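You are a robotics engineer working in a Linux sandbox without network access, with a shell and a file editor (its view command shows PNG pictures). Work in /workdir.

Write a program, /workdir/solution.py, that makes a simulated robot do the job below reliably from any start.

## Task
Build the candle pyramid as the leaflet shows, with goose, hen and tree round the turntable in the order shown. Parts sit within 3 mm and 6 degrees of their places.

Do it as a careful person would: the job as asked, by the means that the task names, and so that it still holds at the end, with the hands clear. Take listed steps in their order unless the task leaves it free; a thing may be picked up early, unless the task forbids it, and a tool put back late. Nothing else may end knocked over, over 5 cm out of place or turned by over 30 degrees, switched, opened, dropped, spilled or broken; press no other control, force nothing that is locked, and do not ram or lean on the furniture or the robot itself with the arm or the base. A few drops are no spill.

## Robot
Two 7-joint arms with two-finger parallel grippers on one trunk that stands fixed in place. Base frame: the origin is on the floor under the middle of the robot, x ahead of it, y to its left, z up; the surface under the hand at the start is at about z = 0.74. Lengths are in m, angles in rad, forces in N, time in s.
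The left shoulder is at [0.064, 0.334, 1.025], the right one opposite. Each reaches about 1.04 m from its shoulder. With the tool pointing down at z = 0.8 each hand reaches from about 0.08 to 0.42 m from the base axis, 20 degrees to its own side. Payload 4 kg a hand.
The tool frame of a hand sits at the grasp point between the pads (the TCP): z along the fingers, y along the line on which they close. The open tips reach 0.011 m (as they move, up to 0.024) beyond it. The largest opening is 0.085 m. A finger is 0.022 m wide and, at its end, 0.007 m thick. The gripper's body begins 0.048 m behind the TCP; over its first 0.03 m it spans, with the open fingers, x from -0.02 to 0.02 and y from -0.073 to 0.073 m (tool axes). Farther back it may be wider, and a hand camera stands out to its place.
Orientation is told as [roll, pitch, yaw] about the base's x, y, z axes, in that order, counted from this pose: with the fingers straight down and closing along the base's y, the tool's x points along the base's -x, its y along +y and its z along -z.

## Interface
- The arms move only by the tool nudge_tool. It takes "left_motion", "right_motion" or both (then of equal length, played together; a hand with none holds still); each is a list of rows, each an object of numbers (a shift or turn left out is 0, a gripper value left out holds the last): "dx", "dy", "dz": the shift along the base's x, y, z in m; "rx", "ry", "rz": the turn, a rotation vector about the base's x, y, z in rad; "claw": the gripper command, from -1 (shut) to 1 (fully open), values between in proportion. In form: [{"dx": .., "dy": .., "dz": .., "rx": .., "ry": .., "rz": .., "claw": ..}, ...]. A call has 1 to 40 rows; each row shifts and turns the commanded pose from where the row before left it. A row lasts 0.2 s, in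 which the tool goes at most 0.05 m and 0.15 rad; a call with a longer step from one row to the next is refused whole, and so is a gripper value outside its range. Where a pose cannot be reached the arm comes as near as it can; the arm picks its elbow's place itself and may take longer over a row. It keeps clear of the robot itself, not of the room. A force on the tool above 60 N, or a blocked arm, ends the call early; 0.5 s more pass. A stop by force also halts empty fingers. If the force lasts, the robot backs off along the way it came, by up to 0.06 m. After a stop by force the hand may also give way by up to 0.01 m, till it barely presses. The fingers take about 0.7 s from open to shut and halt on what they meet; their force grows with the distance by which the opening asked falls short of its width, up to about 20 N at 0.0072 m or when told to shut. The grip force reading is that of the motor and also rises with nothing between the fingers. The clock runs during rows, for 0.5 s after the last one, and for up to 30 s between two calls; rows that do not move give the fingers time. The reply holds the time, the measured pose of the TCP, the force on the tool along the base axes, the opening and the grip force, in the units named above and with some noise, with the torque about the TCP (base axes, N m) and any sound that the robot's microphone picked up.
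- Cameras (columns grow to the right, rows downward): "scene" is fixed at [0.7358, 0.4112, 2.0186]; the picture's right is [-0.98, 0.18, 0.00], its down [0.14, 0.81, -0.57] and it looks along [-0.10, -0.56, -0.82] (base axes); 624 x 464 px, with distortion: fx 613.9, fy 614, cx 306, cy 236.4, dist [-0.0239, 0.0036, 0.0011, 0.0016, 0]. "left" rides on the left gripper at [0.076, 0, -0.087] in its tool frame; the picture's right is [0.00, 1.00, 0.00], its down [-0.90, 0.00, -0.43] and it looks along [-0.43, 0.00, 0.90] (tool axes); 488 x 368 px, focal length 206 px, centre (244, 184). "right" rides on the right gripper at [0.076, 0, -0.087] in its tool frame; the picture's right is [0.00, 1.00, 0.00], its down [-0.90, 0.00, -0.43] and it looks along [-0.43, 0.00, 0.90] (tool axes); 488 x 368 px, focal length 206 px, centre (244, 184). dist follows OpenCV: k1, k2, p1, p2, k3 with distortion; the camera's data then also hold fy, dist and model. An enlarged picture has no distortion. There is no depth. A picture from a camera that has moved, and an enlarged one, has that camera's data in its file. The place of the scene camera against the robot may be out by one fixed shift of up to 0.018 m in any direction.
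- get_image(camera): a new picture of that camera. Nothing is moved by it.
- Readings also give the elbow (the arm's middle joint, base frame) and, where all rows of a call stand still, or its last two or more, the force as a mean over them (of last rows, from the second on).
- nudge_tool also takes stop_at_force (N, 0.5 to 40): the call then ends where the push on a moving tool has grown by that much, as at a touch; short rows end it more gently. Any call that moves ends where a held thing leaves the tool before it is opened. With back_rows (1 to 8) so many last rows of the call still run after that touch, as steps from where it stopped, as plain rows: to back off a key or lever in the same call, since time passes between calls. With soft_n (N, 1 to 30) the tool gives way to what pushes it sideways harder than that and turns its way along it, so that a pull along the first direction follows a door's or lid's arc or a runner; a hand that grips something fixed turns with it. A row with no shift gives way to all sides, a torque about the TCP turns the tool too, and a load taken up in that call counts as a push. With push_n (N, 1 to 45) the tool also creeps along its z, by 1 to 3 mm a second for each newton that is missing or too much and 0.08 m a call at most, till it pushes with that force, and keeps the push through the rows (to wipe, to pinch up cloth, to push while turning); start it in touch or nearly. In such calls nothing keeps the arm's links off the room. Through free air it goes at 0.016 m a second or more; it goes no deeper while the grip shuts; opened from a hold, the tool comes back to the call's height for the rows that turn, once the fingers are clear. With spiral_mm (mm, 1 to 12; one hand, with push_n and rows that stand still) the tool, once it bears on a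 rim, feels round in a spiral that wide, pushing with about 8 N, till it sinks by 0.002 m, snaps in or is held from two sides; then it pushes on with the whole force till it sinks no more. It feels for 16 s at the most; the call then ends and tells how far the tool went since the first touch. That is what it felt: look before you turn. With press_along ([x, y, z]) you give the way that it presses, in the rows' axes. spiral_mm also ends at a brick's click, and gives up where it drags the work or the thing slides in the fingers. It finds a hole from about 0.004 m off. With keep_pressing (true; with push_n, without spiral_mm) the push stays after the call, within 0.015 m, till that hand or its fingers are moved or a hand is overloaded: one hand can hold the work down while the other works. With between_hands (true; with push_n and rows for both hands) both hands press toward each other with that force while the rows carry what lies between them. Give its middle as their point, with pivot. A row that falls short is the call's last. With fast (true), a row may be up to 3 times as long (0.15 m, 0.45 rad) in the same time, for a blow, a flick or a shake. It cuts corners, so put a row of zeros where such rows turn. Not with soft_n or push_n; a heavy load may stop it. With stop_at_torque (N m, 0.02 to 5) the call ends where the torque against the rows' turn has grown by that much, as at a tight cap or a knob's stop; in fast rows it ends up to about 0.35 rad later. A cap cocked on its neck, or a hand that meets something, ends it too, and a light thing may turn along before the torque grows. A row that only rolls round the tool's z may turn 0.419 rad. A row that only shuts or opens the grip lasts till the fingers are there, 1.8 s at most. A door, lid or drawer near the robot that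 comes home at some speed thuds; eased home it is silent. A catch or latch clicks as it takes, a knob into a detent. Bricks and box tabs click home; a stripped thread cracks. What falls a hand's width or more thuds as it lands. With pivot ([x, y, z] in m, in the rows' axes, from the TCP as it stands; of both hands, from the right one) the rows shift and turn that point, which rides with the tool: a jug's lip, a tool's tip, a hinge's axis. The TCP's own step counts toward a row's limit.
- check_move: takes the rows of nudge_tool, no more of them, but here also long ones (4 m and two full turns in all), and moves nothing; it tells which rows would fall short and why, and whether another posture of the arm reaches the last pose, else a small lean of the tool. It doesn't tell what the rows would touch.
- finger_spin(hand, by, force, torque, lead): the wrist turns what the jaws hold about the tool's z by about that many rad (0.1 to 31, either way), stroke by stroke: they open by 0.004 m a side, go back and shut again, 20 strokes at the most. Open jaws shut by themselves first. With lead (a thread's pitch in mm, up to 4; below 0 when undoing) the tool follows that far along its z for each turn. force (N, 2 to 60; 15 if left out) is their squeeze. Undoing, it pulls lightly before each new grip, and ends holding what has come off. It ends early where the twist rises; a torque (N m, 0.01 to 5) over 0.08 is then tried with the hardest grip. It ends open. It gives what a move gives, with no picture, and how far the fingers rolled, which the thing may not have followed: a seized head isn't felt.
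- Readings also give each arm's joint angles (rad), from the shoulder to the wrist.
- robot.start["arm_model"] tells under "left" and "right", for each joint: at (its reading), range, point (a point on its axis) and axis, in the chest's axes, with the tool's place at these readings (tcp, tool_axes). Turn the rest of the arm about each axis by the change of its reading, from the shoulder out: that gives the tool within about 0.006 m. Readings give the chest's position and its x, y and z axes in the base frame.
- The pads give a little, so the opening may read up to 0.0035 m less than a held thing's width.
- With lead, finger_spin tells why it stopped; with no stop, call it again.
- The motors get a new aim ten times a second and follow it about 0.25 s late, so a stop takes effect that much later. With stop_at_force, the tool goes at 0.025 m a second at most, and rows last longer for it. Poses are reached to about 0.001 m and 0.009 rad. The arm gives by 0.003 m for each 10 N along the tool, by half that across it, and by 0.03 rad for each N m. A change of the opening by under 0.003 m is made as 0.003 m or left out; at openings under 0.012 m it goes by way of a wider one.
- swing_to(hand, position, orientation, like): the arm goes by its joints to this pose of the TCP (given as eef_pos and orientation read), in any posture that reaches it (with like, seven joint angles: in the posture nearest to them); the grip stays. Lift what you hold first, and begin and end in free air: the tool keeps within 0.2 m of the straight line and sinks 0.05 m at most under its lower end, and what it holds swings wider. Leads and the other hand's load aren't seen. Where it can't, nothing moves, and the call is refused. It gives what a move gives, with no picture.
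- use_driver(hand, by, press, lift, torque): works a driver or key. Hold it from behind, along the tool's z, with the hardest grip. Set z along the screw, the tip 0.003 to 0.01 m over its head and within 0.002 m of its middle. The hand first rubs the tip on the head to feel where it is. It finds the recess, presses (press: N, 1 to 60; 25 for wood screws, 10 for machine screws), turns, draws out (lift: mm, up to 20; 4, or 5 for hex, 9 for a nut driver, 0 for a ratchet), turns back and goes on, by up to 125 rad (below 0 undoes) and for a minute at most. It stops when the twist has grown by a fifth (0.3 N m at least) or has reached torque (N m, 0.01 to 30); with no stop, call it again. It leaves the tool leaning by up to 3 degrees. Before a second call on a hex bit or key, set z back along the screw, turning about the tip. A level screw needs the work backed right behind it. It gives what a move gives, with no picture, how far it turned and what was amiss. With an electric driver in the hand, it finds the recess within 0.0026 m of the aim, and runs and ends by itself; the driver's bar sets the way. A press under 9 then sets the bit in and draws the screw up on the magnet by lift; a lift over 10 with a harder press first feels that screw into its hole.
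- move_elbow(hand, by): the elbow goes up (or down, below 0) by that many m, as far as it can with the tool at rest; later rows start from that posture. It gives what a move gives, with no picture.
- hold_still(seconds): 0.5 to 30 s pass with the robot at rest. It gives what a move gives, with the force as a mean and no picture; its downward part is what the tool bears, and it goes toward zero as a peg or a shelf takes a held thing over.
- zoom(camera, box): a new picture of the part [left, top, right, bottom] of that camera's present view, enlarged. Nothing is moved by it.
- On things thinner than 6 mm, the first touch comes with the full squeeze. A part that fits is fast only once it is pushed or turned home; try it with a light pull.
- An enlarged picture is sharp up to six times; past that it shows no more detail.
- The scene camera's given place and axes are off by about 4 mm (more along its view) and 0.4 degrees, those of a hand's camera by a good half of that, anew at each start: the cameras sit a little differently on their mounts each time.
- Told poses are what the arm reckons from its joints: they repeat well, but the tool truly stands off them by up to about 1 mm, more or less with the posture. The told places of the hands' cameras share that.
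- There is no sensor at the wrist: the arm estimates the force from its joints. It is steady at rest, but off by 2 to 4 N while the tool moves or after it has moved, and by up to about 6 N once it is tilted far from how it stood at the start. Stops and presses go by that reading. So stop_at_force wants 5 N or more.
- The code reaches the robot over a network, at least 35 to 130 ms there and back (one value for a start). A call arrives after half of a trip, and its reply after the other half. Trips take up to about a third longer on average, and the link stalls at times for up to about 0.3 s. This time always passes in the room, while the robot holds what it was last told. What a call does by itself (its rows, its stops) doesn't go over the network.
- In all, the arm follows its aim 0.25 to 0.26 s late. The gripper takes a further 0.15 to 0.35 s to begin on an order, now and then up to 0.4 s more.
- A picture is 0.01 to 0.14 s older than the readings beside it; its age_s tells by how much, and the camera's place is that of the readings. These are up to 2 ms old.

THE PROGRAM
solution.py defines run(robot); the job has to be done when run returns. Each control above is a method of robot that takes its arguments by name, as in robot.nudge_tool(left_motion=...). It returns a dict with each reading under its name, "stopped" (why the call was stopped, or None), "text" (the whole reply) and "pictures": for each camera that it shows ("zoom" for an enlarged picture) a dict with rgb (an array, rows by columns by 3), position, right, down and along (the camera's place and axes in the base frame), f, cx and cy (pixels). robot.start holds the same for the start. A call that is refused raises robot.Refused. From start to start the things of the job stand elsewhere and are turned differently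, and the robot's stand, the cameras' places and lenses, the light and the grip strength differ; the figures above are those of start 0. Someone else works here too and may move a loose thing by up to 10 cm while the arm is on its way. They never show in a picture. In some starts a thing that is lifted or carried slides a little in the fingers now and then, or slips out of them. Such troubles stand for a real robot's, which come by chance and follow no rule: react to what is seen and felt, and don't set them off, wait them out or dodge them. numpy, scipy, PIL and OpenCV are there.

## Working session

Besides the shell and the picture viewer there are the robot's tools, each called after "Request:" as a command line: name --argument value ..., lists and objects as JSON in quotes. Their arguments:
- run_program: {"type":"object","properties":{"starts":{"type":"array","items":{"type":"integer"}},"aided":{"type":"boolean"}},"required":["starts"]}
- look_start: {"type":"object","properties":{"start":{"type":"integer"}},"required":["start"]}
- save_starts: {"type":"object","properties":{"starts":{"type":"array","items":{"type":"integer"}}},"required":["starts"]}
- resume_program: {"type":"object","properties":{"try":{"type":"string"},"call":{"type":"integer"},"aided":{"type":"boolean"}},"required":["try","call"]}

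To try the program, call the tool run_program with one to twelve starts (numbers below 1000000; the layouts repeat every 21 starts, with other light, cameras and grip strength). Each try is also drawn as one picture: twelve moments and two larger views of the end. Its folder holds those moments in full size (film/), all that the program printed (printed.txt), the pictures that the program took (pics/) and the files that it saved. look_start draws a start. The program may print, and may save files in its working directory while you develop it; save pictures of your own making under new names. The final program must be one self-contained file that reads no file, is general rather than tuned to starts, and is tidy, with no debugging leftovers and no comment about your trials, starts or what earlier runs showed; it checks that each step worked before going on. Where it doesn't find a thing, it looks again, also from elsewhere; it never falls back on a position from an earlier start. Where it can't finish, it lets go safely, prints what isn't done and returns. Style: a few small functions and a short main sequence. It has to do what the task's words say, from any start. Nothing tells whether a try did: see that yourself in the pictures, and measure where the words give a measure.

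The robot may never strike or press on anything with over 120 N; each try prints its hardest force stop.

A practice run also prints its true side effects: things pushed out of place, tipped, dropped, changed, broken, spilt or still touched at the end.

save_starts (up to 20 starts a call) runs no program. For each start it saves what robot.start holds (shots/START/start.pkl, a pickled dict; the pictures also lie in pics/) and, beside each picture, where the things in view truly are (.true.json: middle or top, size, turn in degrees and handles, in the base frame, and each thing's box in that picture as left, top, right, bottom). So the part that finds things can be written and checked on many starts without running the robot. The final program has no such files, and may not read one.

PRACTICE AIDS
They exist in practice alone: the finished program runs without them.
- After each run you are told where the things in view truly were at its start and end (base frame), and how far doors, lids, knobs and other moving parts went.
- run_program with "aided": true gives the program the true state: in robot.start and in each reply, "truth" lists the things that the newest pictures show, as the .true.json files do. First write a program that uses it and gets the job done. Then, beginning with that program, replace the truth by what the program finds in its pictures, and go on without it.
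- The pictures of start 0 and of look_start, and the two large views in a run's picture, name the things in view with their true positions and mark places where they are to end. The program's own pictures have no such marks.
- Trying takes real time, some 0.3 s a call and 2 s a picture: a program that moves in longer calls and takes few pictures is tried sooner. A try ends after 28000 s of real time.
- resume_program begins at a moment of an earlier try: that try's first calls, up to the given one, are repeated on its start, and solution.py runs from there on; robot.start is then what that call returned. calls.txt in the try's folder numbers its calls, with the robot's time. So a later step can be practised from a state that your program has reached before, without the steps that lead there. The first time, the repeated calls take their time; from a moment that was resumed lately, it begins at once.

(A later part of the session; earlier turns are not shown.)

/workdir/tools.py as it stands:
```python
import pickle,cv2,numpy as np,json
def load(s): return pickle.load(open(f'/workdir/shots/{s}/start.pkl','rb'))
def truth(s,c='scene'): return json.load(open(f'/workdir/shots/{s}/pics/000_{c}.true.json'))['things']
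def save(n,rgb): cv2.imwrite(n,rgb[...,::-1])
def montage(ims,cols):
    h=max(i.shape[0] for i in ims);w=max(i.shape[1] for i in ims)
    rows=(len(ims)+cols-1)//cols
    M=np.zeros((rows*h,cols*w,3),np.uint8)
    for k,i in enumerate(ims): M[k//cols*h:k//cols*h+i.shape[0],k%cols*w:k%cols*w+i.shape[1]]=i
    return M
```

View /workdir/tmp/v.png

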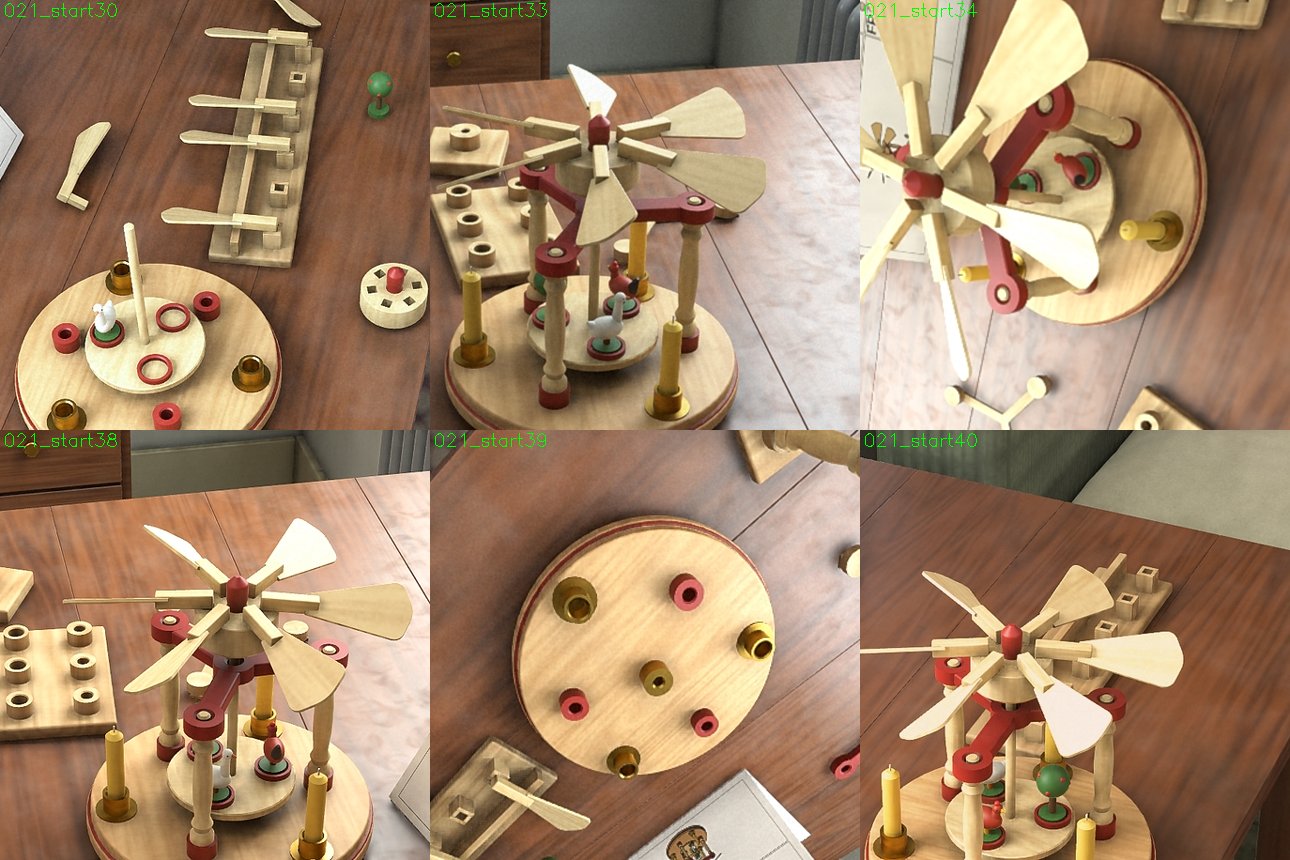

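```bash
cd /workdir && cat runs/021_start39/calls.txt | cut -c1-200; ls runs/021_start39/pics; cat dev/logs.py; cat src/d_view.py
```

```text
1 3.5 s swing_to
2 5.2 s swing_to
3 5.3 s zoom
4 5.5 s zoom
5 5.6 s zoom
6 7.6 s zoom
7 10.3 s swing_to
8 10.5 s zoom
9 10.6 s zoom
10 14.3 s swing_to
11 14.4 s zoom
12 14.5 s zoom
13 17.8 s swing_to
14 20.3 s swing_to
15 25.2 s swing_to
16 25.3 s zoom
17 25.4 s zoom
18 27.8 s swing_to
19 30.0 s swing_to
20 30.1 s zoom
21 30.3 s zoom
22 33.0 s swing_to
000_left.json
000_left.png
000_right.json
000_right.png
000_scene.json
000_scene.png
004_zoom.json
004_zoom.png
005_zoom.json
005_zoom.png
006_zoom.json
006_zoom.png
007_zoom.json
007_zoom.png
010_zoom.json
010_zoom.png
011_zoom.json
011_zoom.png
013_zoom.json
013_zoom.png
014_zoom.json
014_zoom.png
020_zoom.json
020_zoom.png
021_zoom.json
021_zoom.png
024_zoom.json
024_zoom.png
025_zoom.json
025_zoom.png
exec(open('/workdir/dev/lib.py').read())
def rundir(n,start=None):
    g=sorted(glob.glob('/workdir/runs/*' if n is None else f'/workdir/runs/{int(n):03d}_start{"*" if start is None else start}'));return g[-1]
def readlog(n,start=None): return pickle.load(open(rundir(n,start)+'/log.pkl','rb'))
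def logviews(n,start=None):
    st,log=readlog(n,start);arms=[Arm(st,s) for s in('left','right')];cams={a.side:a.camera for a in arms};cams['scene']=Camera('scene',.012,.5*DEG);V=[]
    for i,(name,k,r,tag,dt) in enumerate(log):
        if 'left_eef_pos' in r:
            for a in arms: a.read(r)
        if name=='zoom' and 'pictures' in r:
            v=View(r['pictures']['zoom'],cams[k['camera']],body_of(arms),np.ptp(k['box'])<min(r['pictures']['zoom']['rgb'].shape[1],488)-1 or any(k['box'][:2]));v.tag=tag;v.n=len(V);v.call=i+1;v.truth=r.get('truth');v.tools={a.side:(a.T,a.q,a.opening) for a in arms};V.append(v)
    return V,arms,st
def draw(view,things,scale=1,others=(),label=None):
    im=cv2.resize(view.rgb,None,fx=scale,fy=scale,interpolation=cv2.INTER_CUBIC if scale>1 else cv2.INTER_AREA)
    for t in things:
        e=contour(t,view,list(things)+list(others),500)
        if not len(e): continue
        px,n,_=edge_normals(view,apply(t.T,e[:,:3]),e[:,3:]@t.T[:3,:3].T)
        off,st=find_edges(view,px,n,4)
        ok=((abs(off)<1)&(st>0)).any(1)
        for p,o in zip(px,ok): cv2.circle(im,tuple(np.round(((p+.5)*scale-.5)*16).astype(int)),11,(0,255,255) if o else (0,0,255),-1,cv2.LINE_AA,4)
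    if label is not None: cv2.putText(im,str(label),(3,14),0,.5,(0,255,0),1)
    return im
def mk(shape,T):
    SHAPES['x']=shape;return Thing('x',T)
def rig_at(n,start,call,V=None):
    """a DevRig with the beliefs of the last note up to this call"""
    st,log=readlog(n,start);N=pickle.load(open(rundir(n,start)+'/notes.pkl','rb'))
    note=[m for m in N if int(m['line'].split()[0])<=call][-1];rig=DevRig(Fake(st));rig.out=sys.stdout
    restore(rig,note)
    r=[r for _,_,r,_,_ in log[:call] if 'left_eef_pos' in r][-1]
    for a in rig.arms: a.read(r);rig.robot.arms[a.side].read(r)
    for v in V or (): v.camera={c.name:c for c in [a.camera for a in rig.arms]+[rig.scene]}[v.camera.name]
    return rig


# ---------------------------------------------------------------- pictures

class Camera:
    """A camera with the correction to its told pose, as far as that is known."""

    def __init__(self, name, shift, turn):
        self.name, self.fix = name, np.eye(4)
        self.spread = np.repeat([shift, turn], 3)


class View:
    """One picture, with its camera's pose and the robot's own parts that stand in it."""

    def __init__(self, picture, camera, body=None, enlarged=False):
        self.rgb, self.camera, self.body, self.enlarged = picture["rgb"], camera, body, enlarged
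        axes = np.array([picture[k] for k in ("right", "down", "along")]).T
        self.told = pose(picture["position"], axes=Rotation.from_matrix(axes).as_matrix())
        self.f, self.centre = picture["f"], np.array([picture["cx"], picture["cy"]]) - PIXEL_ORIGIN
        self.size = np.array(self.rgb.shape[1::-1])
        self.slip, self.votes = np.eye(4), None

    @property
    def T(self):
        return self.slip @ self.told @ self.camera.fix

    def project(self, points):
        T = self.T
        local = (points - T[:3, 3]) @ T[:3, :3]
        depth = np.maximum(local[..., 2], 1e-3)
        return local[..., :2] / depth[..., None] * self.f + self.centre, depth

    def shows(self, pixels, border=2):
        return ((pixels > border) & (pixels < self.size - 1 - border)).all(-1)

    def smooth(self, sigma):
        """Log colour, blurred by about sigma pixels."""
        return blurred(self, max(0, round(2 * np.log2(sigma / 0.8))))


@functools.lru_cache(60)
def blurred(view, level):
    return np.log(cv2.GaussianBlur(view.rgb.astype(np.float32), (0, 0), 0.8 * 2 ** (level / 2)) + 90)


def sample(image, pixels):
    flat = np.asarray(pixels, np.float32).reshape(-1, 2)
    padded = np.zeros(((len(flat) + 511) // 512 * 512, 2), np.float32)
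    padded[:len(flat)] = flat
    values = cv2.remap(image, padded.reshape(-1, 512, 2), None, cv2.INTER_LINEAR, borderMode=cv2.BORDER_REPLICATE)
    return values.reshape((-1,) + image.shape[2:])[:len(flat)].reshape(pixels.shape[:-1] + image.shape[2:])


def in_sight(eye, points, things, body):
    """Which points can be seen from the eye, past these things and the robot's hands and links."""
    hands, middles, radii = body
    reach, rays = norm(points - eye), unit(points - eye)
    shapes = [(t.shape, t.T) for t in things] + hands
    bounds = np.array([np.r_[T[:3, :3] @ shape.middle + T[:3, 3], shape.radius] for shape, T in shapes])
    middles, radii = np.vstack([bounds[:, :3], middles]) - eye, np.r_[bounds[:, 3], radii]
    along = np.clip(rays @ middles.T, 0, reach[:, None])
    crossed = (middles ** 2).sum(1) - 2 * along * (rays @ middles.T) + along ** 2 < radii ** 2
    outside = norm(middles) > radii + 0.01
    seen = ~(crossed & outside)[:, len(shapes):].any(1)
    for (shape, T), near in zip(shapes, crossed.T):
        if (near := near & seen).any():
            back = inv(T)
            seen[near] = ~shape.hides(apply(back, points[near]), apply(back, eye[None])[0])
    return seen


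def facing(edges, eye):
    """Those of a shape's edges that make its outline as seen from the eye, and the sharp ones that are turned to it."""
    to_eye = unit(eye - edges[:, :3])
    left, right = (edges[:, 6:9] * to_eye).sum(1), (edges[:, 9:12] * to_eye).sum(1)
    return edges[((left > 0) != (right > 0)) | ((edges[:, 12] > 0) & (np.maximum(left, right) > 0.1))]


def contour(thing, view, others=(), count=300):
    """Visible points and directions of a thing's outline and sharp edges, in its own frame."""
    edges = facing(thing.shape.edges, apply(inv(thing.T), view.T[None, :3, 3]))
    edges = edges[view.shows(view.project(apply(thing.T, edges[:, :3]))[0], 3)]
    if len(edges):
        length = np.cumsum(edges[:, 13])
        edges = edges[np.unique(np.searchsorted(length, np.linspace(0, length[-1], 2 * count, endpoint=False)))]
        edges = edges[in_sight(view.T[:3, 3], apply(thing.T, edges[:, :3]), dict.fromkeys([thing, *others]), view.body)]
    return edges[:, :6]


def edge_normals(view, points, directions):
    """Pixels of edge points, the edges' normals in the picture and the pixels' change per metre."""
    pixels, depth = view.project(points)
    run = unit(view.project(points + MM * directions)[0] - pixels)
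    normals = np.stack([-run[..., 1], run[..., 0]], -1)
    lean = -(normals * (pixels - view.centre)).sum(-1, keepdims=True)
    return pixels, normals, np.concatenate([normals * view.f, lean], -1) / depth[..., None] @ view.T[:3, :3].T


def find_edges(view, pixels, normals, reach):
    """Offsets and strengths of the three best colour edges within reach pixels along each normal."""
    step = max(0.7, reach / 12)
    offsets = np.arange(-14, 15) * step
    run = normals[:, ::-1] * [1, -1]
    line = pixels[:, None] + offsets[:, None] * normals[:, None]
    profile = sum(sample(view.smooth(step), line + k * step * run[:, None]) for k in (-3, -1.5, 0, 1.5, 3)) / 5
    change = profile[:, 2:] - profile[:, :-2]
    slope = np.hypot(change.mean(2), 2 * change.std(2))
    before, here, after = slope[:, :-2], slope[:, 1:-1], slope[:, 2:]
    peaks = np.where((here >= before) & (here > after) & (here > EDGE_FLOOR), here, 0)
    where = offsets[2:-2] + step * (before - after) / (2 * np.minimum(before - 2 * here + after, -1e-9))
    best = np.argsort(-peaks / (1 + (offsets[2:-2] / reach) ** 2), 1)[:, :3]
    return np.take_along_axis(where, best, 1), np.take_along_axis(peaks, best, 1)
```

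```bash
cd /workdir && python3 - <<'E'
import cv2,numpy as np
d='runs/021_start39/pics/'
ims=[cv2.imread(d+n) for n in('004_zoom.png','007_zoom.png')]
print([i.shape for i in ims])
h=max(i.shape[0] for i in ims)
ims=[cv2.resize(i,(int(i.shape[1]*h/i.shape[0]),h)) for i in ims]
cv2.imwrite('tmp/v.png',np.hstack(ims))
E
cat runs/021_start39/pics/007_zoom.json; sed -n 1,130p src/j_rig.py
```

```text
[(458, 624, 3), (458, 624, 3)]
{"position": [0.1116, 0.6249, 1.5822], "right": [-0.55, -0.8351, 0.0], "down": [-0.5729, 0.3773, -0.7276], "along": [0.6076, -0.4002, -0.686], "f": 1282.6, "cx": 184.2, "cy": 152.2, "age_s": 0.036}

# ---------------------------------------------------------------- moving and looking

SHORT = "it fell short"


class Trouble(Exception):
    """A step did not go as planned."""


class Refusal(Trouble):
    """The robot would not make a move, or not all of it."""


class Rig:
    """The robot, and the things known to be round it."""

    def __init__(self, robot):
        self.robot, self.table, self.things = robot, Table(), []
        self.headroom, self.leads, self.part, self.setbacks = 0.0, [], None, 0
        self.arms = [Arm(robot.start, side) for side in ("left", "right")]
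        self.scene = Camera("scene", 12 * MM, 0.5 * DEG)
        self.lenses = {name: dict(picture) for name, picture in robot.start["pictures"].items()}

    def call(self, control, **arguments):
        try:
            reply = getattr(self.robot, control)(**arguments)
        except self.robot.Refused as refusal:
            raise Refusal(f"{control} was refused: {refusal}") from None
        for arm in self.arms:
            if f"{arm.side}_eef_pos" in reply:
                arm.read(reply)
        for arm in self.arms:
            if (thing := arm.held) and (arm.opening < SHUT or "left the tool" in (reply.get("stopped") or "")):
                arm.aim = arm.T
                arm.read(self.robot.nudge_tool(**{f"{arm.side}_motion": [{"claw": -1}]}))
                if arm.opening < SHUT:
                    arm.held = None
                    if not self.other(arm).held:
                        self.forget(thing)
                        raise Trouble(f"the {thing.kind} slipped out of the {arm.side} hand")
        return reply

    def forget(self, thing):
        """Give up the belief in a thing's pose, and in what stood on it; its place is where to look first."""
        for rider in self.riders(thing):
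            self.forget(rider)
        self.things.remove(thing)
        self.leads.append(np.r_[thing.T[:2, 3], self.table.height + 0.02])

    def riders(self, anchor):
        return [thing for thing in self.things if thing.seat and thing.seat.anchor is anchor]

    def place(self, thing, T):
        """Believe a thing to be at T, with all that stands on it."""
        for rider in self.riders(thing):
            self.place(rider, T @ inv(thing.T) @ rider.T)
        thing.T = T
        for arm in self.arms:
            if arm.held is thing:
                arm.grip = inv(arm.T) @ T

    def holder(self):
        return next((arm for arm in self.arms if arm.held), None)

    def other(self, arm):
        return self.arms[arm is self.arms[0]]

    def clouds(self, without=()):
        return [apply(t.T, t.shape.skin[:, :3]) for t in self.things if t not in without]

    def body(self, arm):
        """The arm as it is now, among everything else as it is now."""
        space = Space(self.table.height + self.headroom, self.clouds([arm.held]) + [self.other(arm).cloud()])
        if arm.held:
            return Body(arm, space, load=apply(arm.grip, arm.held.shape.skin[:, :3]), table=self.table)
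        return Body(arm, space)

    def swing(self, arm, path):
        for start, goal in zip([arm.q] + path, path):
            self.stride(arm, start, goal)

    def stride(self, arm, start, goal):
        """Go from one posture to another, in swings that the robot accepts and that keep the tool near a straight line."""
        tools = arm.forward(np.linspace(start, goal, 21))[0]
        way, T = tools[:, :3, 3], tools[-1]
        angles = Rotation.from_matrix(T[:3, :3] @ TOOL_DOWN).as_euler("xyz")
        try:
            if norm(way - np.linspace(way[0], way[-1], 21)).max() > 0.15 or way[:, 2].min() < way[[0, -1], 2].min() - 0.03:
                raise Refusal("the way bends too much")
            stopped = self.call("swing_to", hand=arm.side, position=T[:3, 3].tolist(), orientation=angles.tolist(),
                                like=goal.tolist())["stopped"]
            arm.aim = arm.T if stopped else T
        except Refusal:
            self.note("refused")
            if abs(goal - start).max() > 0.25:
                self.stride(arm, start, (start + goal) / 2)
                return self.stride(arm, (start + goal) / 2, goal)
            if (stopped := self.slide(arm, T, pace=0.02)) == SHORT:
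                raise
        if stopped:
            raise Trouble(f"the {arm.side} arm was stopped on its way: {stopped}")

    def slide(self, arm, *goals, opening=None, pace=0.03, **options):
        """Move the tool through these poses in straight lines; returns why it was stopped, if it was."""
        rows, poses = [], (arm.aim,) + goals
        for start, goal in zip(poses, goals):
            step = gap(start, goal)
            count = int(max(norm(step[:3]) / pace, norm(step[3:]) / (4 * pace))) + 1
            rows += [dict(zip(("dx", "dy", "dz", "rx", "ry", "rz"), (step / count).tolist())) for _ in range(count)]
        if opening is not None:
            rows = rows or [{}]
            rows[0]["claw"] = float(np.clip(2 * opening / FULL_OPENING - 1, -1, 1))
        for first in range(0, len(rows), 40):
            stopped = self.call("nudge_tool", **{f"{arm.side}_motion": rows[first:first + 40]}, **options)["stopped"]
            if stopped:
                break
        if not stopped and norm(gap(arm.T, poses[-1])[:3]) > 5 * MM:
            stopped = SHORT
        arm.aim = arm.T if stopped else poses[-1]
        return stopped

    def frame(self, arm):
        """The whole view that a hand's camera (or, with no arm, the scene's) has now, without its picture."""
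        camera = arm.camera if arm else self.scene
        view = View(self.lenses[camera.name], camera)
        view.told = arm.T @ HAND_CAMERA if arm else view.told
        return view
```

View /workdir/tmp/v.png

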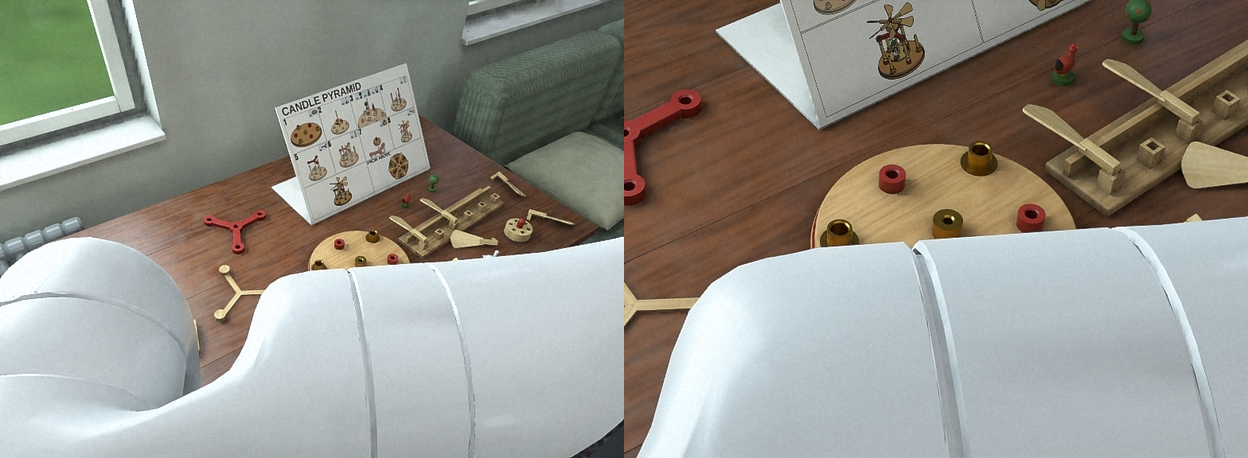

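```bash
cd /workdir && sed -n 130,245p src/j_rig.py; cat src/m_main.py; cat src/h_path.py
```

```text
    def snap(self, arm, points=None):
        """A picture from a hand's camera or the scene's, enlarged to frame these points."""
        whole = self.frame(arm)
        low, high = np.zeros(2), whole.size.astype(float)
        if points is not None:
            pixels = np.clip(whole.project(points)[0], 0, whole.size)
            half = whole.size / 2 * np.clip((np.ptp(pixels, axis=0) / whole.size).max(), 1 / 6, 1)
            middle = np.clip((pixels.min(0) + pixels.max(0)) / 2, half, whole.size - half)
            low, high = middle - half, middle + half
        reply = self.call("zoom", camera=whole.camera.name, box=np.r_[low, high].round(1).tolist())
        return View(reply["pictures"]["zoom"], whole.camera, body_of(self.arms), points is not None)

    def pictures(self, thing, points, arms):
        """Pictures of these points by the scene's camera and those arms' that have some of a thing in sight."""
        marks, views = apply(thing.T, probes_of(thing.kind)[0][0][:40]), []
        for arm in (*arms, None):
            whole, others = self.frame(arm), [t for t in self.things if t is not thing]
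            seen = whole.shows(whole.project(marks)[0]) & in_sight(whole.T[:3, 3], marks, others, body_of(self.arms))
            views += [self.snap(arm, points)] if seen.mean() > 0.15 else []
        return views

    def evidence(self, views):
        return Evidence(views, self.things, self.table)

    def note(self, *_):
        pass

    def in_the_way(self, arm, cloud):
        return Body(arm, Space(-1, [cloud])).gap(arm.q[None], ARMS_ROOM + MM)[0] < ARMS_ROOM

    def go(self, arm, goal, onward=(), meeting=False):
        """Swing an arm to a posture; unless they are meeting, the other arm makes way for that and the onward ones."""
        other, taken = self.other(arm), np.vstack([arm.cloud(q) for q in (goal, *onward)])
        path = None if not meeting and self.in_the_way(other, taken) else self.body(arm).path(arm.q, goal)
        if not path and not meeting:
            self.park(other, taken)
            path = self.body(arm).path(arm.q, goal)
        if not path:
            raise Trouble(f"no way was found for the {arm.side} arm")
        self.swing(arm, path)

    def travel(self, arm, tools, costs=0.0, taken=None):
        """Take the tool to the best of these poses that is clear of the taken space; False if it can get to none."""
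        body = self.body(arm)
        q, cost = arm.postures(tools)
        cost = cost + np.reshape(costs, (-1, 1)) + 0.4 * abs(q - arm.q).max(-1)
        order = np.argsort(cost, axis=None)[:min(2400, np.isfinite(cost).sum())]
        kept = Body(arm, Space(-1, [self.other(arm).cloud() if taken is None else taken]))
        tries = 0
        for batch in np.array_split(order, len(order) // 24 + 1) if len(order) else ():
            goals, ok = arm.follow(q.reshape(-1, 7)[batch], tools[batch // q.shape[1]])
            ok &= (body.room(goals) > TRAVEL_ROOM) & (kept.gap(goals, ARMS_ROOM + MM) > ARMS_ROOM)
            if ok.any():
                with contextlib.suppress(Refusal):
                    if path := body.path(arm.q, goals[ok][0]):
                        self.swing(arm, path)
                        return True
                if (tries := tries + 1) > 3:
                    break
        return False

    def park(self, arm, taken=None):
        """Take an arm to where it hides little from the scene's camera: back and up, or with a load over the table."""
        places = arm.shoulder + polar(0.36, np.sign(arm.shoulder[1]) * np.arange(-20, 81, 20), 0.1)
        if arm.held:
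            places = self.table.cells(arm.shoulder, 0.9, 0.1, [0.2])
            places = places[self.table.margin(places) > 0.1]
        turns = pose(turn=np.outer((0, -0.6), Y))[:, None] @ yawed(np.arange(0, 360, 30) * DEG)
        tools = pose(places[:, None, None], axes=turns[..., :3, :3] @ TOOL_DOWN).reshape(-1, 4, 4)
        eye, along = (np.array(self.lenses["scene"][key]) for key in ("position", "along"))
        ways = unit((self.things[0].T[:3, 3] - eye) if self.things else along)
        aside = np.arccos(unit(tools[:, :3, 3] - 0.15 * tools[:, :3, 2] - eye) @ ways)
        self.travel(arm, tools, 8 * np.maximum(0.55 - aside, 0), taken)

    def meeting(self, giver, tool, width):
        """Postures in which the giver holds its part out and the other hand stands off a grasp of it."""
        taker = self.other(giver)
        places = self.table.cells(giver.shoulder, 0.95, 0.02, np.arange(0.1, 0.37, 0.02))
        odds = (0.001 + np.clip(self.table.margin(places), 0, 0.14)) ** 2 * (1e-6 + (norm(places - taker.shoulder) < 0.95))
        places = CHANCE.choice(places, 6000, p=odds / odds.sum())
        parts = pose(places, axes=Rotation.random(len(places), CHANCE).as_matrix())
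        tools = [parts @ inv(giver.grip), parts @ tool]
        options = [arm.postures(T) for arm, T in zip((giver, taker), tools)]
        costs = [cost + 0.2 * abs(q - arm.q).max(-1) for arm, (q, cost) in zip((giver, taker), options)]
        total = costs[0].min(1) + costs[1].min(1) + 4 * (places[:, 2] - self.table.height)
        total += 20 * np.maximum(0.14 - self.table.margin(places), 0)
        space = Space(self.table.height, self.clouds([giver.held]))
        load = apply(giver.grip, giver.held.shape.skin[:, :3])
        bodies = Body(giver, space, load=load), Body(taker, space, width + GRIP_PLAY)
        for i in np.argsort(total)[:min(300, np.isfinite(total).sum())]:
            found = [arm.follow(q[i, cost[i].argmin()], backed(T[i], (0, 1)))
                     for arm, (q, _), cost, T in zip((giver, taker), options, costs, tools)]
            if all(ok.all() and body.room(q).min() > TRAVEL_ROOM for body, (q, ok) in zip(bodies, found)):
                (a, radii), (b, _) = (arm.balls(q[:1])[:2] for arm, (q, _) in zip((giver, taker), found))
                if (norm(a[0, :18, None] - b[0]) - radii[:18, None] - radii).min() > 0.03:
                    return found[0][0][0], found[1][0]
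        raise Trouble(f"no place was found to pass the {giver.held.kind} from hand to hand")


def viewpoints(target, distance, ways, raised=15):
    """Tool poses whose camera sees the target from these directions, a little above the picture's middle."""
    ways = unit(np.atleast_2d(ways))
    across = unit(np.cross(Z, ways) + 1e-6 * Y)
    eyes = pose(target + distance * ways, axes=np.stack([across, np.cross(across, ways), -ways], -1))
    rolls = yawed(np.arange(0, 360, 30) * DEG) @ pose(turn=-raised * DEG * X) @ inv(HAND_CAMERA)
    return (eyes[:, None] @ rolls).reshape(-1, 4, 4)


def bearing(azimuth, elevation):
    return polar(np.cos(np.multiply(elevation, DEG)), azimuth, np.sin(np.multiply(elevation, DEG)))


# ---------------------------------------------------------------- the job

def undone(rig):
    """The leaflet's steps that are not done, in their order."""
    return [kind for kind in STEPS if sum(bool(thing.seat) for thing in all_of(rig, kind)) < KIT[kind]]


def due(rig):
    """The steps to work on: any that have come undone since they were finished, and the one that the work has reached."""
    reached = max([STEPS.index(thing.kind) for thing in rig.things if thing.seat], default=0)
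    return undone(rig)[:1 + sum(STEPS.index(kind) < reached for kind in undone(rig))]


def advance(rig):
    """Do the next action towards the first step that is due; parts that it would hem in are moved away first."""
    kinds, holder = due(rig), rig.holder()
    if holder and (holder.held.kind not in kinds or holder.held.failures > 2 and CHANCE.random() < 0.5):
        return set_down(rig, holder)
    later = [t for t in rig.things if t.kind in undone(rig)[len(kinds):] and not t.seat and t.failures < 3]
    rescues = (recover(rig, [part]) for part in later if not holder and rig.setbacks < 4 and hemmed_in(rig, part))
    plans = (plan(rig, kind) for kind in ([holder.held.kind] if holder else kinds))
    if not (action := next(filter(None, itertools.chain(rescues, plans)), None)):
        for part in all_of(rig, kinds[0]):
            part.failures += 1
        raise Trouble(f"no way was found to bring a {kinds[0]} to its place")
    action()


def build(rig):
    """Work through the steps, looking everything over after each setback and at the end."""
    unsure, most, actions = False, 0, 0
    while actions + 3 * rig.setbacks < PATIENCE:
        try:
            if not rig.things:
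                survey(rig)
            elif unsure or rig.leads or not undone(rig):
                review(rig)
                if not undone(rig):
                    return
            unsure, actions = False, actions + 1
            advance(rig)
        except Trouble as trouble:
            print(f"Setback: {trouble}.")
            rig.note("trouble", trouble)
            unsure, rig.headroom, rig.setbacks = True, 0, rig.setbacks + 1
            if rig.part:
                rig.part.failures += 1
        if (seated := sum(bool(thing.seat) for thing in rig.things)) > most:
            most, actions, rig.setbacks = seated, 0, 0


def withdraw(rig):
    """Lay down whatever is still held and draw both hands back."""
    for arm in rig.arms:
        for _ in range(3):
            try:
                if arm.held:
                    set_down(rig, arm)
                rig.park(arm)
                break
            except Trouble as trouble:
                print(f"Setback: {trouble}.")


def run(robot):
    rig = Rig(robot)
    build(rig)
    if undone(rig):
        withdraw(rig)
    print("Not done: " + ", ".join(undone(rig)) if undone(rig) else "The pyramid is built.")


# ---------------------------------------------------------------- free space and paths

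LEVERS = np.array([0.8, 0.8, 0.5, 0.6, 0.3, 0.33, 0.1])     # about how far a joint's turn of 1 rad takes the hand


class Space:
    """What an arm has to keep clear of: the table's top and a cloud of points."""

    def __init__(self, table, clouds):
        self.table, self.tree = table, cKDTree(np.vstack(clouds), balanced_tree=False)

    def clearance(self, points, radii=0.0, limit=0.03):
        """The least room round each set of points (or balls), counted up to limit."""
        far = self.tree.query(points, distance_upper_bound=limit + np.max(radii))[0]
        return np.minimum((np.minimum(far, points[..., 2] - self.table) - radii).min(-1), limit)

    def between_fingers(self, tool, width, margin):
        """Whether anything lies in the space that the fingers sweep as they shut to this width."""
        half = np.array([0.011, (width + GRIP_PLAY) / 2 + 0.007, 0.02])
        middle = tool @ pose((finger_tip(width) - half[2]) * Z)
        near = self.tree.data[self.tree.query_ball_point(middle[:3, 3], norm(half + 2 * MM))]
        return (abs(apply(inv(middle), near)) < half + margin).all(1).any()


class Body:
    """An arm with a given opening and load, thinned out for checking paths."""

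    def __init__(self, arm, space, opening=None, load=None, table=None):
        self.arm, self.space, self.table = arm, space, table
        points = arm.hand(opening).skin[:, :3]
        if load is not None:
            points = np.vstack([points, load])
        self.points = points[np.unique(np.round(points / 0.012), axis=0, return_index=True)[1]]

    def gap(self, q, limit=0.03):
        """The least room between the arm and the space's contents in each posture, counted up to limit."""
        middles, radii, tool = self.arm.balls(q)
        return np.minimum(self.space.clearance(middles, radii, limit),
                          self.space.clearance(apply(tool, self.points), 4 * MM, limit))

    def room(self, q):
        return np.minimum(self.gap(q), self.arm.mount_room(*self.arm.balls(q)[:2]))

    def waypoints(self, ends):
        """Postures drawn back from either end, the same with the other end's wrist, and blends of them."""
        steps = [[0, 0, 0.04], [0, 0, 0.1], [0, 0, 0.18], [-0.05, 0, 0.04], [-0.1, 0, 0.1], [-0.15, 0, 0.2]]
        nodes = []
        for q, far, T in zip(ends, ends[::-1], self.arm.forward(ends)[0]):
            out = unit((T[:3, 3] - self.arm.shoulder) * [1, 1, 0])
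            tools = np.vstack([pose(np.array(steps) @ [out, np.cross(Z, out), Z]) @ T, T @ pose(np.outer((-0.04, -0.1), Z))])
            drawn, ok = self.arm.follow(q, tools)
            drawn = np.vstack([drawn[ok], q - np.outer((0.2, 0.45, 0.8), np.eye(7)[1])])
            nodes += [drawn, np.where(np.arange(7) < 4, drawn, far)]
        nodes = np.vstack(nodes)
        a, b = CHANCE.choice(nodes, (2, 50))
        blends = a + CHANCE.random((50, 1)) * (b - a) + CHANCE.normal(size=a.shape) * CHANCE.uniform(0, 0.4, (50, 1))
        return np.vstack([nodes, blends])

    def path(self, start, goal):
        """Postures that lead from start to goal by straight swings, or None; loads stay over the table if they can."""
        return self.table and self.route(start, goal, self.table) or self.route(start, goal, Table())

    def route(self, start, goal, table):
        ends, inside = np.array([start, goal]), lambda q: table.margin(self.arm.forward(q)[0][:, :3, 3])
        margins, brink = self.room(ends) - 2 * MM, min(0.11, *inside(ends)) - 0.01

        def free(q):
            need = np.minimum((margins + 0.04 * abs(q[:, None] - ends) @ LEVERS).min(1), TRAVEL_ROOM)
            return ((self.room(q) >= need) & (inside(q) > brink)
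                    & (self.arm.slack(q) > min(0.1, *self.arm.slack(ends)) - 0.01))

        def passable(a, b):
            q = np.linspace(a, b, int(abs(b - a) @ LEVERS / 0.025) + 5)
            return all(free(q[k::4]).all() for k in (1, 3, 2, 0))

        if passable(start, goal):
            return [goal]
        nodes, known = ends, {(0, 1): False}
        for _ in range(3):
            fresh = self.waypoints(ends)[0 if nodes is ends else -50:]
            nodes = np.vstack([nodes, fresh[free(fresh)]])
            cost = abs(nodes[:, None] - nodes).max(2) + 0.2 * norm(nodes[:, None] - nodes) + 0.5
            for _ in range(120):
                for (a, b), ok in known.items():
                    cost[a, b] = cost[b, a] = cost[a, b] if ok else np.inf
                total, before = dijkstra(cost, indices=0, return_predecessors=True)
                if np.isinf(total[1]):
                    break
                stops = [1]
                while stops[0]:
                    stops.insert(0, before[stops[0]])
                for edge in zip(stops, stops[1:]):
                    if not known.setdefault(edge, known.get(edge) or passable(*nodes[list(edge)])):
                        break
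                else:
                    return list(nodes[stops[1:]])
        return None
```

```bash
cd /workdir && cat src/g_arm.py; cat dev/lib.py
```

```text
# ---------------------------------------------------------------- the robot's body

TOOL_DOWN = np.diag([-1.0, 1.0, -1.0])
FULL_OPENING = 0.085
POST_RADIUS = 0.06
MAST, MAST_RADIUS = np.array([-0.05, 0]), 0.1
HAND_CAMERA = pose((0.076, 0, -0.087), axes=np.array([[0, -0.903, -0.4297], [1, 0, 0], [0, -0.4297, 0.903]]))
BALL = unit(np.random.default_rng(1).normal(size=(300, 3)))


def finger_tip(opening):
    """How far the finger tips reach beyond the TCP."""
    return np.sqrt(0.05715 ** 2 - (opening / 2 - 0.0049) ** 2) - 0.032


def link(start, end, radius, half_width):
    ends = np.vstack([polar(radius, np.arange(0, 360, 45))[:, :2] + at for at in (start, end)])
    return [Solid([(x, y, z) for x in (-half_width, half_width) for y, z in ends], OTHER, 4)]


@functools.cache
def hand_shape(opening_mm):
    half, tip = opening_mm / 2, finger_tip(opening_mm * MM) / MM
    solids = block((-20, 20), (-19, 19), (-80, -48), OTHER, spacing=4)
    solids += block((-30, 30), (-42, 42), (-105, -74), OTHER, 8, spacing=6)
    solids += block((-57, -36), (-19, 19), (-117, -80), OTHER, spacing=6)
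    for side in (np.array([1, 1]), np.array([-1, 1])):
        inner, outer = np.array([half + 7.8, tip - 44.6]), np.array([half + 25.7, tip - 51])
        elbow = np.array([54.5 + 7.6 * half / 42.5, -63 - 24 * half / 42.5])
        solids += block((-11, 11), sorted(side[0] * np.array([half, half + 7])), (tip - 37.5, tip), OTHER)
        solids += link(side * (half + 7, tip - 24), side * outer, 6, 13.5) + link(side * inner, side * outer, 6, 13.5)
        solids += link(side * (12.7, -76.6), side * inner, 6, 19.5) + link(side * outer, side * elbow, 6, 13.5)
        solids += link(side * (30.6, -83), side * elbow, 6, 10)
    return Shape(solids)


@functools.cache
def hand_points(opening_mm):
    """Places and radii of small balls on the hand's skin, close together at the finger tips."""
    shape = hand_shape(opening_mm)
    points = np.vstack([shape.corners, shape.skin[:, :3]])
    size = np.select([points[:, 2] > 0.002, points[:, 2] > -0.04], [0.003, 0.005], 0.009)
    keep = np.unique(np.c_[np.round(points / size[:, None]), size], axis=0, return_index=True)[1]
    return points[keep], 0.7 * (size[keep] - 0.003)


def whole_mm(opening):
    return 2 * round(opening / (2 * MM))


WRIST_BALLS = np.array([[0, 0, -0.115, 0.043], [0, 0, -0.145, 0.046], [0, 0, -0.175, 0.046], [0, 0, -0.21, 0.046],
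                        [0.08, 0, -0.1, 0.034], [0.05, 0, -0.115, 0.025],
                        [0.056, 0.024, -0.166, 0.027], [0.056, -0.024, -0.166, 0.027]])


class Arm:
    """One arm: its kinematics, its latest readings and what it holds."""

    def __init__(self, start, side):
        model, chest = start["arm_model"][side], np.array(start["chest position"])
        self.side, self.limits = side, np.array(model["range"])
        self.points, self.axes = np.array(model["point"]) + chest, unit(model["axis"])
        self.home = pose(model["tcp"] + chest, axes=Rotation.from_matrix(np.transpose(model["tool_axes"])).as_matrix())
        for j, angle in enumerate(model["at"]):
            back = pose(self.points[j], -angle * self.axes[j]) @ pose(-self.points[j])
            self.points[j:], self.axes[j:] = apply(back, self.points[j:]), self.axes[j:] @ back[:3, :3].T
            self.home = back @ self.home
        self.shoulder = np.r_[self.points[0, :2], self.points[1, 2]]
        self.lengths = np.diff(np.r_[self.points[[1, 3, 5], 2], self.home[2, 3]])
        self.camera = Camera(side, 3 * MM, 0.3 * DEG)
        self.held, self.grip, self.width = None, np.eye(4), 0.0
        self.read(start)
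        self.aim = self.T

    def read(self, reply):
        get = lambda name: np.array(reply[f"{self.side}_{name}"])
        self.T = pose(get("eef_pos"), axes=Rotation.from_euler("xyz", get("orientation")).as_matrix() @ TOOL_DOWN)
        self.q, self.opening = get("joint angles"), float(get("gripper_width"))
        if self.held:
            self.held.T = self.T @ self.grip

    def forward(self, q):
        """Tool poses, and the joints' places and axes, for a stack of postures."""
        R, shift, places, axes = np.eye(3), np.zeros((len(q), 3)), [], []
        for point, axis, angle in zip(self.points, self.axes, q.T[:, :, None, None]):
            places.append(R @ point + shift)
            K = np.cross(np.eye(3), axis)
            R = R @ (np.eye(3) + np.sin(angle) * K + (1 - np.cos(angle)) * K @ K)
            axes.append(R @ axis)
            shift = places[-1] - R @ point
        return pose(shift, axes=R) @ self.home, np.stack(places, 1), np.stack(axes, 1)

    def follow(self, q, T):
        """The postures next to q that put the tool at T, and whether they do within the joints' ranges."""
        q = np.broadcast_to(q, np.broadcast_shapes(q.shape, T.shape[:-2] + (7,))).reshape(-1, 7)
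        for _ in range(7):
            tool, places, axes = self.forward(q)
            error = gap(tool, T)
            J = np.concatenate([np.cross(axes, tool[:, None, :3, 3] - places), axes], 2)
            step = (J @ np.linalg.solve(J.transpose(0, 2, 1) @ J + 1e-5 * np.eye(6), error[..., None]))[..., 0]
            q = q + step / np.maximum(1, norm(step) / 0.4)[:, None]
        return q, (norm(error) < 5e-4) & (self.slack(q) > 0.06)

    def sweep(self, q, tools):
        """The postures that lead from q through these tool poses, or None."""
        way = [q]
        for T in tools:
            (q,), (ok,) = self.follow(q, T[None])
            if not ok or q[3] < 0.25 or abs(q - way[-1]).max() > 0.7:
                return None
            way.append(q)
        return way

    def slack(self, q):
        return np.minimum(q - self.limits[:, 0], self.limits[:, 1] - q).min(-1)

    def postures(self, T):
        """Rough postures for a stack of tool poses, with what each costs (infinite: out of reach)."""
        upper, lower, hand = self.lengths
        reach = T[:, None, :3, 3] - hand * T[:, None, :3, 2] - self.shoulder
        bend = (norm(reach) ** 2 - upper ** 2 - lower ** 2) / (2 * upper * lower)
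        elbow = np.arccos(np.clip(bend, -1, 1))
        lift = np.arctan2(lower * np.sin(elbow), upper + lower * bend)[..., None]
        swivel, out = np.linspace(-1.2, 1.2, 7), unit(reach)
        aside = unit(np.cross(Z, out))
        up = np.cos(swivel)[:, None] * np.cross(out, aside) + np.sin(swivel)[:, None] * aside
        z, y = np.cos(lift) * out + np.sin(lift) * up, np.cross(up, out)
        arm = np.stack([np.cross(y, z), y, z], -1)
        fore = arm @ pose(turn=elbow[..., None] * Y)[..., :3, :3]
        wrist = np.swapaxes(fore, -1, -2) @ T[:, None, :3, :3] @ self.home[:3, :3].T
        elbow = np.broadcast_to(elbow[..., None], z.shape[:2] + (1,))
        q = np.hstack([np.concatenate([zyz(arm, 1), elbow, zyz(wrist, k)], -1) for k in (1, -1)])
        q *= np.sign(self.axes.sum(1))
        cost = (0.25 * np.tile(swivel, 2) ** 2 + 6 * np.maximum(0.4 - self.slack(q), 0)
                + 2 * np.maximum(0.35 - abs(q[..., 5]), 0) + 1.5 * np.maximum(0.6 - q[..., 3], 0))
        return q, np.where((self.slack(q) > 0.12) & (q[..., 3] > 0.25), cost, np.inf)

    def balls(self, q):
        """Middles and radii of balls that enclose the links and the wrist, for a stack of postures."""
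        tool, places, _ = self.forward(q)
        runs = [(1, 3, 8), (3, 5, 7), (5, 6, 3)]
        middles = [places[:, a, None] + np.linspace(0.2 * (a == 1), 1, n, endpoint=False)[:, None]
                   * (places[:, b] - places[:, a])[:, None] for a, b, n in runs]
        radii = np.r_[np.repeat([0.065, 0.058, 0.055], [8, 7, 3]), WRIST_BALLS[:, 3]]
        return np.concatenate(middles + [apply(tool, WRIST_BALLS[:, :3])], 1), radii, tool

    def mount_room(self, middles, radii):
        """The least room between each set of balls and the robot's mast or the posts that the arms stand on."""
        offsets = np.concatenate([middles[:, 11:] - self.shoulder, middles - self.shoulder * [1, -1, 1]], 1)
        posts = norm(np.maximum(offsets, [-9, -9, 0])) - np.r_[radii[11:], radii] - POST_RADIUS
        return np.minimum(posts.min(1), (norm(middles[..., :2] - MAST) - radii - MAST_RADIUS).min(1))

    def hand(self, opening=None):
        return hand_shape(whole_mm(self.opening if opening is None else opening))

    def cloud(self, q=None):
        """Points on the skin of the arm and its load."""
        middles, radii, tool = self.balls((self.q if q is None else q)[None])
        balls = middles[0][:, None] + radii[:, None, None] * BALL
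        load = [apply(tool[0] @ self.grip, self.held.shape.skin[:, :3])] if self.held else []
        return np.vstack([balls.reshape(-1, 3), apply(tool[0], self.hand().skin[:, :3])] + load)


def body_of(arms, q=None):
    """The hands' shapes, and balls for the rest of the arms, as they stand now (or would in posture q)."""
    middles, radii, tools = zip(*[arm.balls((arm.q if q is None else q)[None]) for arm in arms])
    return [(arm.hand(), T[0]) for arm, T in zip(arms, tools)], np.hstack(middles)[0], 0.92 * np.hstack(radii)


def zyz(R, way):
    return np.stack([np.arctan2(way * R[..., 1, 2], way * R[..., 0, 2]), way * np.arccos(np.clip(R[..., 2, 2], -1, 1)),
                     np.arctan2(way * R[..., 2, 1], -way * R[..., 2, 0])], -1)
"""dev loader: exec all src files into the caller's namespace"""
import glob,sys,pickle,time
sys.path.insert(0,'/workdir')
from tools import load,truth,save,montage
for _f in sorted(glob.glob('/workdir/src/*.py')): exec(compile(open(_f).read(),_f,'exec'))
np.set_printoptions(precision=4,suppress=True,linewidth=170)
KIND={'pyramid base':'base','turned column':'column','pyramid candle':'candle','pyramid turntable':'turntable','wooden goose':'goose','wooden hen':'hen','wooden apple tree':'tree','pyramid yoke':'yoke','vane hub':'hub','pyramid vane':'vane'}
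def rough_things(tr):
    out=[]
    for t in tr:
        k=KIND[t['name']];sh=SHAPES[k];T=pose(t['centre'],Z*t['yaw']*DEG)
        mid=sh.middle*[0,0,1] if k in('goose','hen') else sh.middle
        out.append(Thing(k,T@pose(-mid)))
    return out
class Rec:
    """wraps the robot: records calls and zoom pictures"""
    def __init__(s,robot): s.r=robot;s.start=robot.start;s.Refused=robot.Refused;s.log=[];s.tag='';s.last=robot.start
    def __getattr__(s,n):
        def f(**k):
            t0=time.time()
            try: r=getattr(s.r,n)(**k)
            except s.r.Refused as e: s.log.append((n,k,{'refused':str(e)},s.tag,0));raise
            s.log.append((n,k,r,s.tag,time.time()-t0))
            if 'clock' in r and 'left_eef_pos' in r: s.last=r
            return r
        return f
    def dump(s): pickle.dump((s.start,s.log),open('log.pkl','wb'))
def fmt(x):
    if isinstance(x,Thing): return f'{x.kind}({x.match:.2f})'
    if isinstance(x,np.ndarray) and x.shape==(6,): return '['+' '.join(f'{v:.1f}' for v in x[:3]*1000)+' | '+' '.join(f'{v:.1f}' for v in x[3:]/DEG)+']'
    if isinstance(x,(float,np.floating)): return f'{x:.4g}'
    if isinstance(x,list) and x and isinstance(x[0],View): return 'v'+','.join(str(getattr(v,'n','?')) for v in x)
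    if isinstance(x,list): return '['+' '.join(map(fmt,x))+']'
    return str(x)
class DevRig(Rig):
    """prints notes, numbers the views and keeps the believed world at each note"""
    def __init__(s,robot): Rig.__init__(s,robot);s.nv=0;s.notes=[];s.out=open('notes.txt','w');s.t0=time.process_time()
    def snap(s,*a,**k):
        v=Rig.snap(s,*a,**k);v.n=s.nv;s.nv+=1;return v
    def note(s,*a):
        r=s.robot;line=f"{len(getattr(r,'log',()))} t={getattr(r,'last',{}).get('clock',0):.0f} c={time.process_time()-s.t0:.0f} "+' '.join(map(fmt,a));s.out.write(line+'\n');s.out.flush()
        vs=next((x for x in a if isinstance(x,list) and x and isinstance(x[0],View)),[])
        s.notes.append(dict(line=line,clock=getattr(r,'last',{}).get('clock',0),seats=[t.seat and (s.things.index(t.seat.anchor),t.seat.local) for t in s.things],hands=[(a.held and s.things.index(a.held),a.grip,a.width,a.aim) for a in s.arms],views=[v.n for v in vs],things=[(t.kind,t.T.copy()) for t in s.things],focus=[s.things.index(x) for x in a if isinstance(x,Thing) and x in s.things],table=(s.table.height,s.table.sides),fix={c.name:c.fix for c in [x.camera for x in s.arms]+[s.scene]}))
    def dump(s): s.robot.dump();pickle.dump(s.notes,open('notes.pkl','wb'))
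def E(x,y,z,*a): return pose((x,y,z),axes=Rotation.from_euler('xyz',a or (0,0,0),degrees=True).as_matrix())
def world2():
    W=[('base',E(.7006,.1316,.74,0,0,-90)),('turntable',E(.5522,.5329,.7406,-18.07,-9.02,46.9)@pose(3*MM*Z)),('yoke',E(.7999,.4666,.7473,-3.78,-6.54,-124.75)),
     ('goose',E(.5462,.1027,.74,0,0,131.3)),('hen',E(.534,.045,.74,0,0,37.7)),('tree',E(.6065,-.3096,.74)),('hub',E(.6005,-.4068,.74,0,0,78.7)),
     ('stand',E(.6391,.3448,.74)),('rack',E(.7002,-.1952,.74)),('block',E(.5991,.5226,.74,0,0,3.7)),('tripod',E(.7837,.3712,.74,0,0,32.2)),('leaflet',E(.9415,.088,.74))]
    W+=[('column',E(.6697,y,.7546)) for y in(.2897,.3447,.4)]+[('candle',E(.6092,y,.7537)) for y in(.29,.345,.4)]
    W+=[('vane',E(.7005,y,.7736,-3.2,0,0)) for y in(-.0576,-.1126,-.2226)]+[('vane',E(.8982,-.0398,.7521,-64.6,0,-100.8)),('vane',E(.6104,-.1311,.752,-64,0,50.8)),('vane',E(.5281,-.1701,.752,-64,0,79.4))]
    return [Thing(k,T) for k,T in W]

class Fake:
    """kinematics only"""
    class Refused(Exception): pass
    def __init__(s,start): s.start=start;s.arms={k:Arm(start,k) for k in('left','right')};s.clock=0
    def reply(s):
        r={'stopped':None,'clock':s.clock}
        for k,a in s.arms.items():
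            r.update({k+'_eef_pos':a.T[:3,3],k+'_orientation':Rotation.from_matrix(a.T[:3,:3]@TOOL_DOWN).as_euler('xyz'),k+'_joint angles':a.q,k+'_gripper_width':a.opening,k+'_force':np.zeros(3),k+'_finger_force':0})
        return r
    def swing_to(s,hand,position,orientation,like):
        a=s.arms[hand];s.clock+=.7+abs(a.q-like).max()/.34;a.q=np.array(like);a.T=a.forward(a.q[None])[0][0];return s.reply()
    def nudge_tool(s,**k):
        for h,a in s.arms.items():
            for row in k.get(h+'_motion',()):
                a.T=moved(a.T,np.array([row.get(n,0) for n in('dx','dy','dz','rx','ry','rz')],float));q,ok=a.follow(a.q,a.T[None]);a.q=q[0];s.clock+=.2
                if not ok[0]: print('   !! unreachable row',h,a.q.round(2))
                if 'claw' in row: a.opening=(row['claw']+1)/2*.085;s.clock+=.8
        s.clock+=.6;return s.reply()
    def zoom(s,camera,box):
        p=dict(s.start['pictures'][camera]);p['rgb']=np.zeros((8,8,3),np.uint8);s.clock+=.15
        return {'pictures':{'zoom':p},'stopped':None}

def restore(rig,note):
    rig.things=[Thing(k,T) for k,T in note['things']]
    for t,s in zip(rig.things,note['seats']):
        if s: t.seat=Seat(t.kind,rig.things[s[0]],np.zeros(3));t.seat.local=s[1];rig.part=t
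    for a,(h,grip,width,aim) in zip(rig.arms,note['hands']):
        a.held,a.grip,a.width,a.aim=(rig.things[h] if h else None),grip,width,aim
    for c in [a.camera for a in rig.arms]+[rig.scene]: c.fix=note['fix'][c.name]
    rig.table.height,rig.table.sides=note.get('table',(rig.things[0].T[2,3] if rig.things else TABLE,rig.table.sides))
```

```bash
cd /workdir && export OPENBLAS_NUM_THREADS=1; python3 dev/n.py 21 30 120 215 | cut -c1-190; N=3 R=.12 Z=.77 python3 dev/w.py 21 30 187 .727 -.156 163 187 hen
```

```text
120 plan goose 0.4606 right [112] [0.0168] 0
127 locate turntable(0.74) v69,70,71 2 [0.9 0.1 0.1 | 0.0 0.1 -0.1]
127 locate goose(0.81) v69,70,71 0 [1.2 0.7 -1.3 | -0.1 0.4 -0.3]
127 measure goose(0.84) turntable(0.73) v69,70,71 [0.1 -0.1 0.0 | -0.0 0.0 -0.0]
131 locate turntable(0.74) v72,73,74 3 [0.9 0.0 0.1 | 0.1 0.1 -0.0]
131 locate goose(0.83) v72,73,74 0 [0.0 0.1 -0.3 | 0.2 -0.1 -0.7]
131 measure goose(0.85) turntable(0.74) v72,73,74 [0.2 -0.0 0.0 | -0.0 -0.0 0.0]
131 aim [-0.1 0.3 7.1 | 0.2 -0.1 -0.0]
132 down False [0.1 0.0 -0.0 | 0.3 -0.2 0.2]
135 locate turntable(0.65) v75,76,77 7 [0.9 -0.1 0.3 | 0.7 0.9 0.3]
135 locate goose(0.85) v75,76,77 0 [0.3 0.1 -0.3 | 0.0 0.0 0.2]
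135 measure goose(0.86) turntable(0.64) v75,76,77 [0.1 0.2 0.1 | 0.2 0.2 -0.1]
141 locate turntable(0.73) v78,79,80 3 [0.7 -0.1 0.1 | 0.1 0.1 0.1]
141 locate goose(0.87) v78,79,80 0 [-0.1 0.5 0.3 | -0.0 0.0 -1.0]
141 measure goose(0.88) turntable(0.73) v78,79,80 [0.1 -0.1 0.2 | -0.0 0.0 0.0]
141 plan hen 1.412 right [42] [0.0168] 0
142 refused
147 locate hen(0.94) v81,82 0 [-0.4 -0.5 0.1 | 0.7 -0.6 0.7]
150 closed None 0.0164 0.0168
151 plan hen 1.001 right [156] [0.0168] 0
153 refused
155 refused
160 locate turntable(0.78) v83,84 1 [-0.2 -0.5 0.0 | 0.0 0.1 0.2]
160 locate hen(0.81) v83,84 1 [-0.5 -1.8 -0.4 | -5.8 1.2 -12.0]
160 measure hen(0.84) turntable(0.78) v83,84 [-0.1 -0.1 -0.0 | 0.0 0.0 0.0]
163 trouble the hen slipped out of the right hand
164 refused
175 review v85,86,87,88,89,90,91,92,93 [hen]
187 seat hen(0.57) [0] [-5.0 2.8 -7.4 | 28.1 6.2 6.9]
187 found hen(0.85) 0.2695
187 plan hen 999 any None [0.022] 0
187 trouble no way was found to bring a hen to its place
198 review v99,100,101,102,103,104,105,106,107 []
198 plan hen 999 any None [0.022] 0
198 trouble no way was found to bring a hen to its place
209 review v108,109,110,111,112,113,114,115,116 [hen]
hen [ 0.744 -0.166  0.765] [-0.58  0.82 -0.07]
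```

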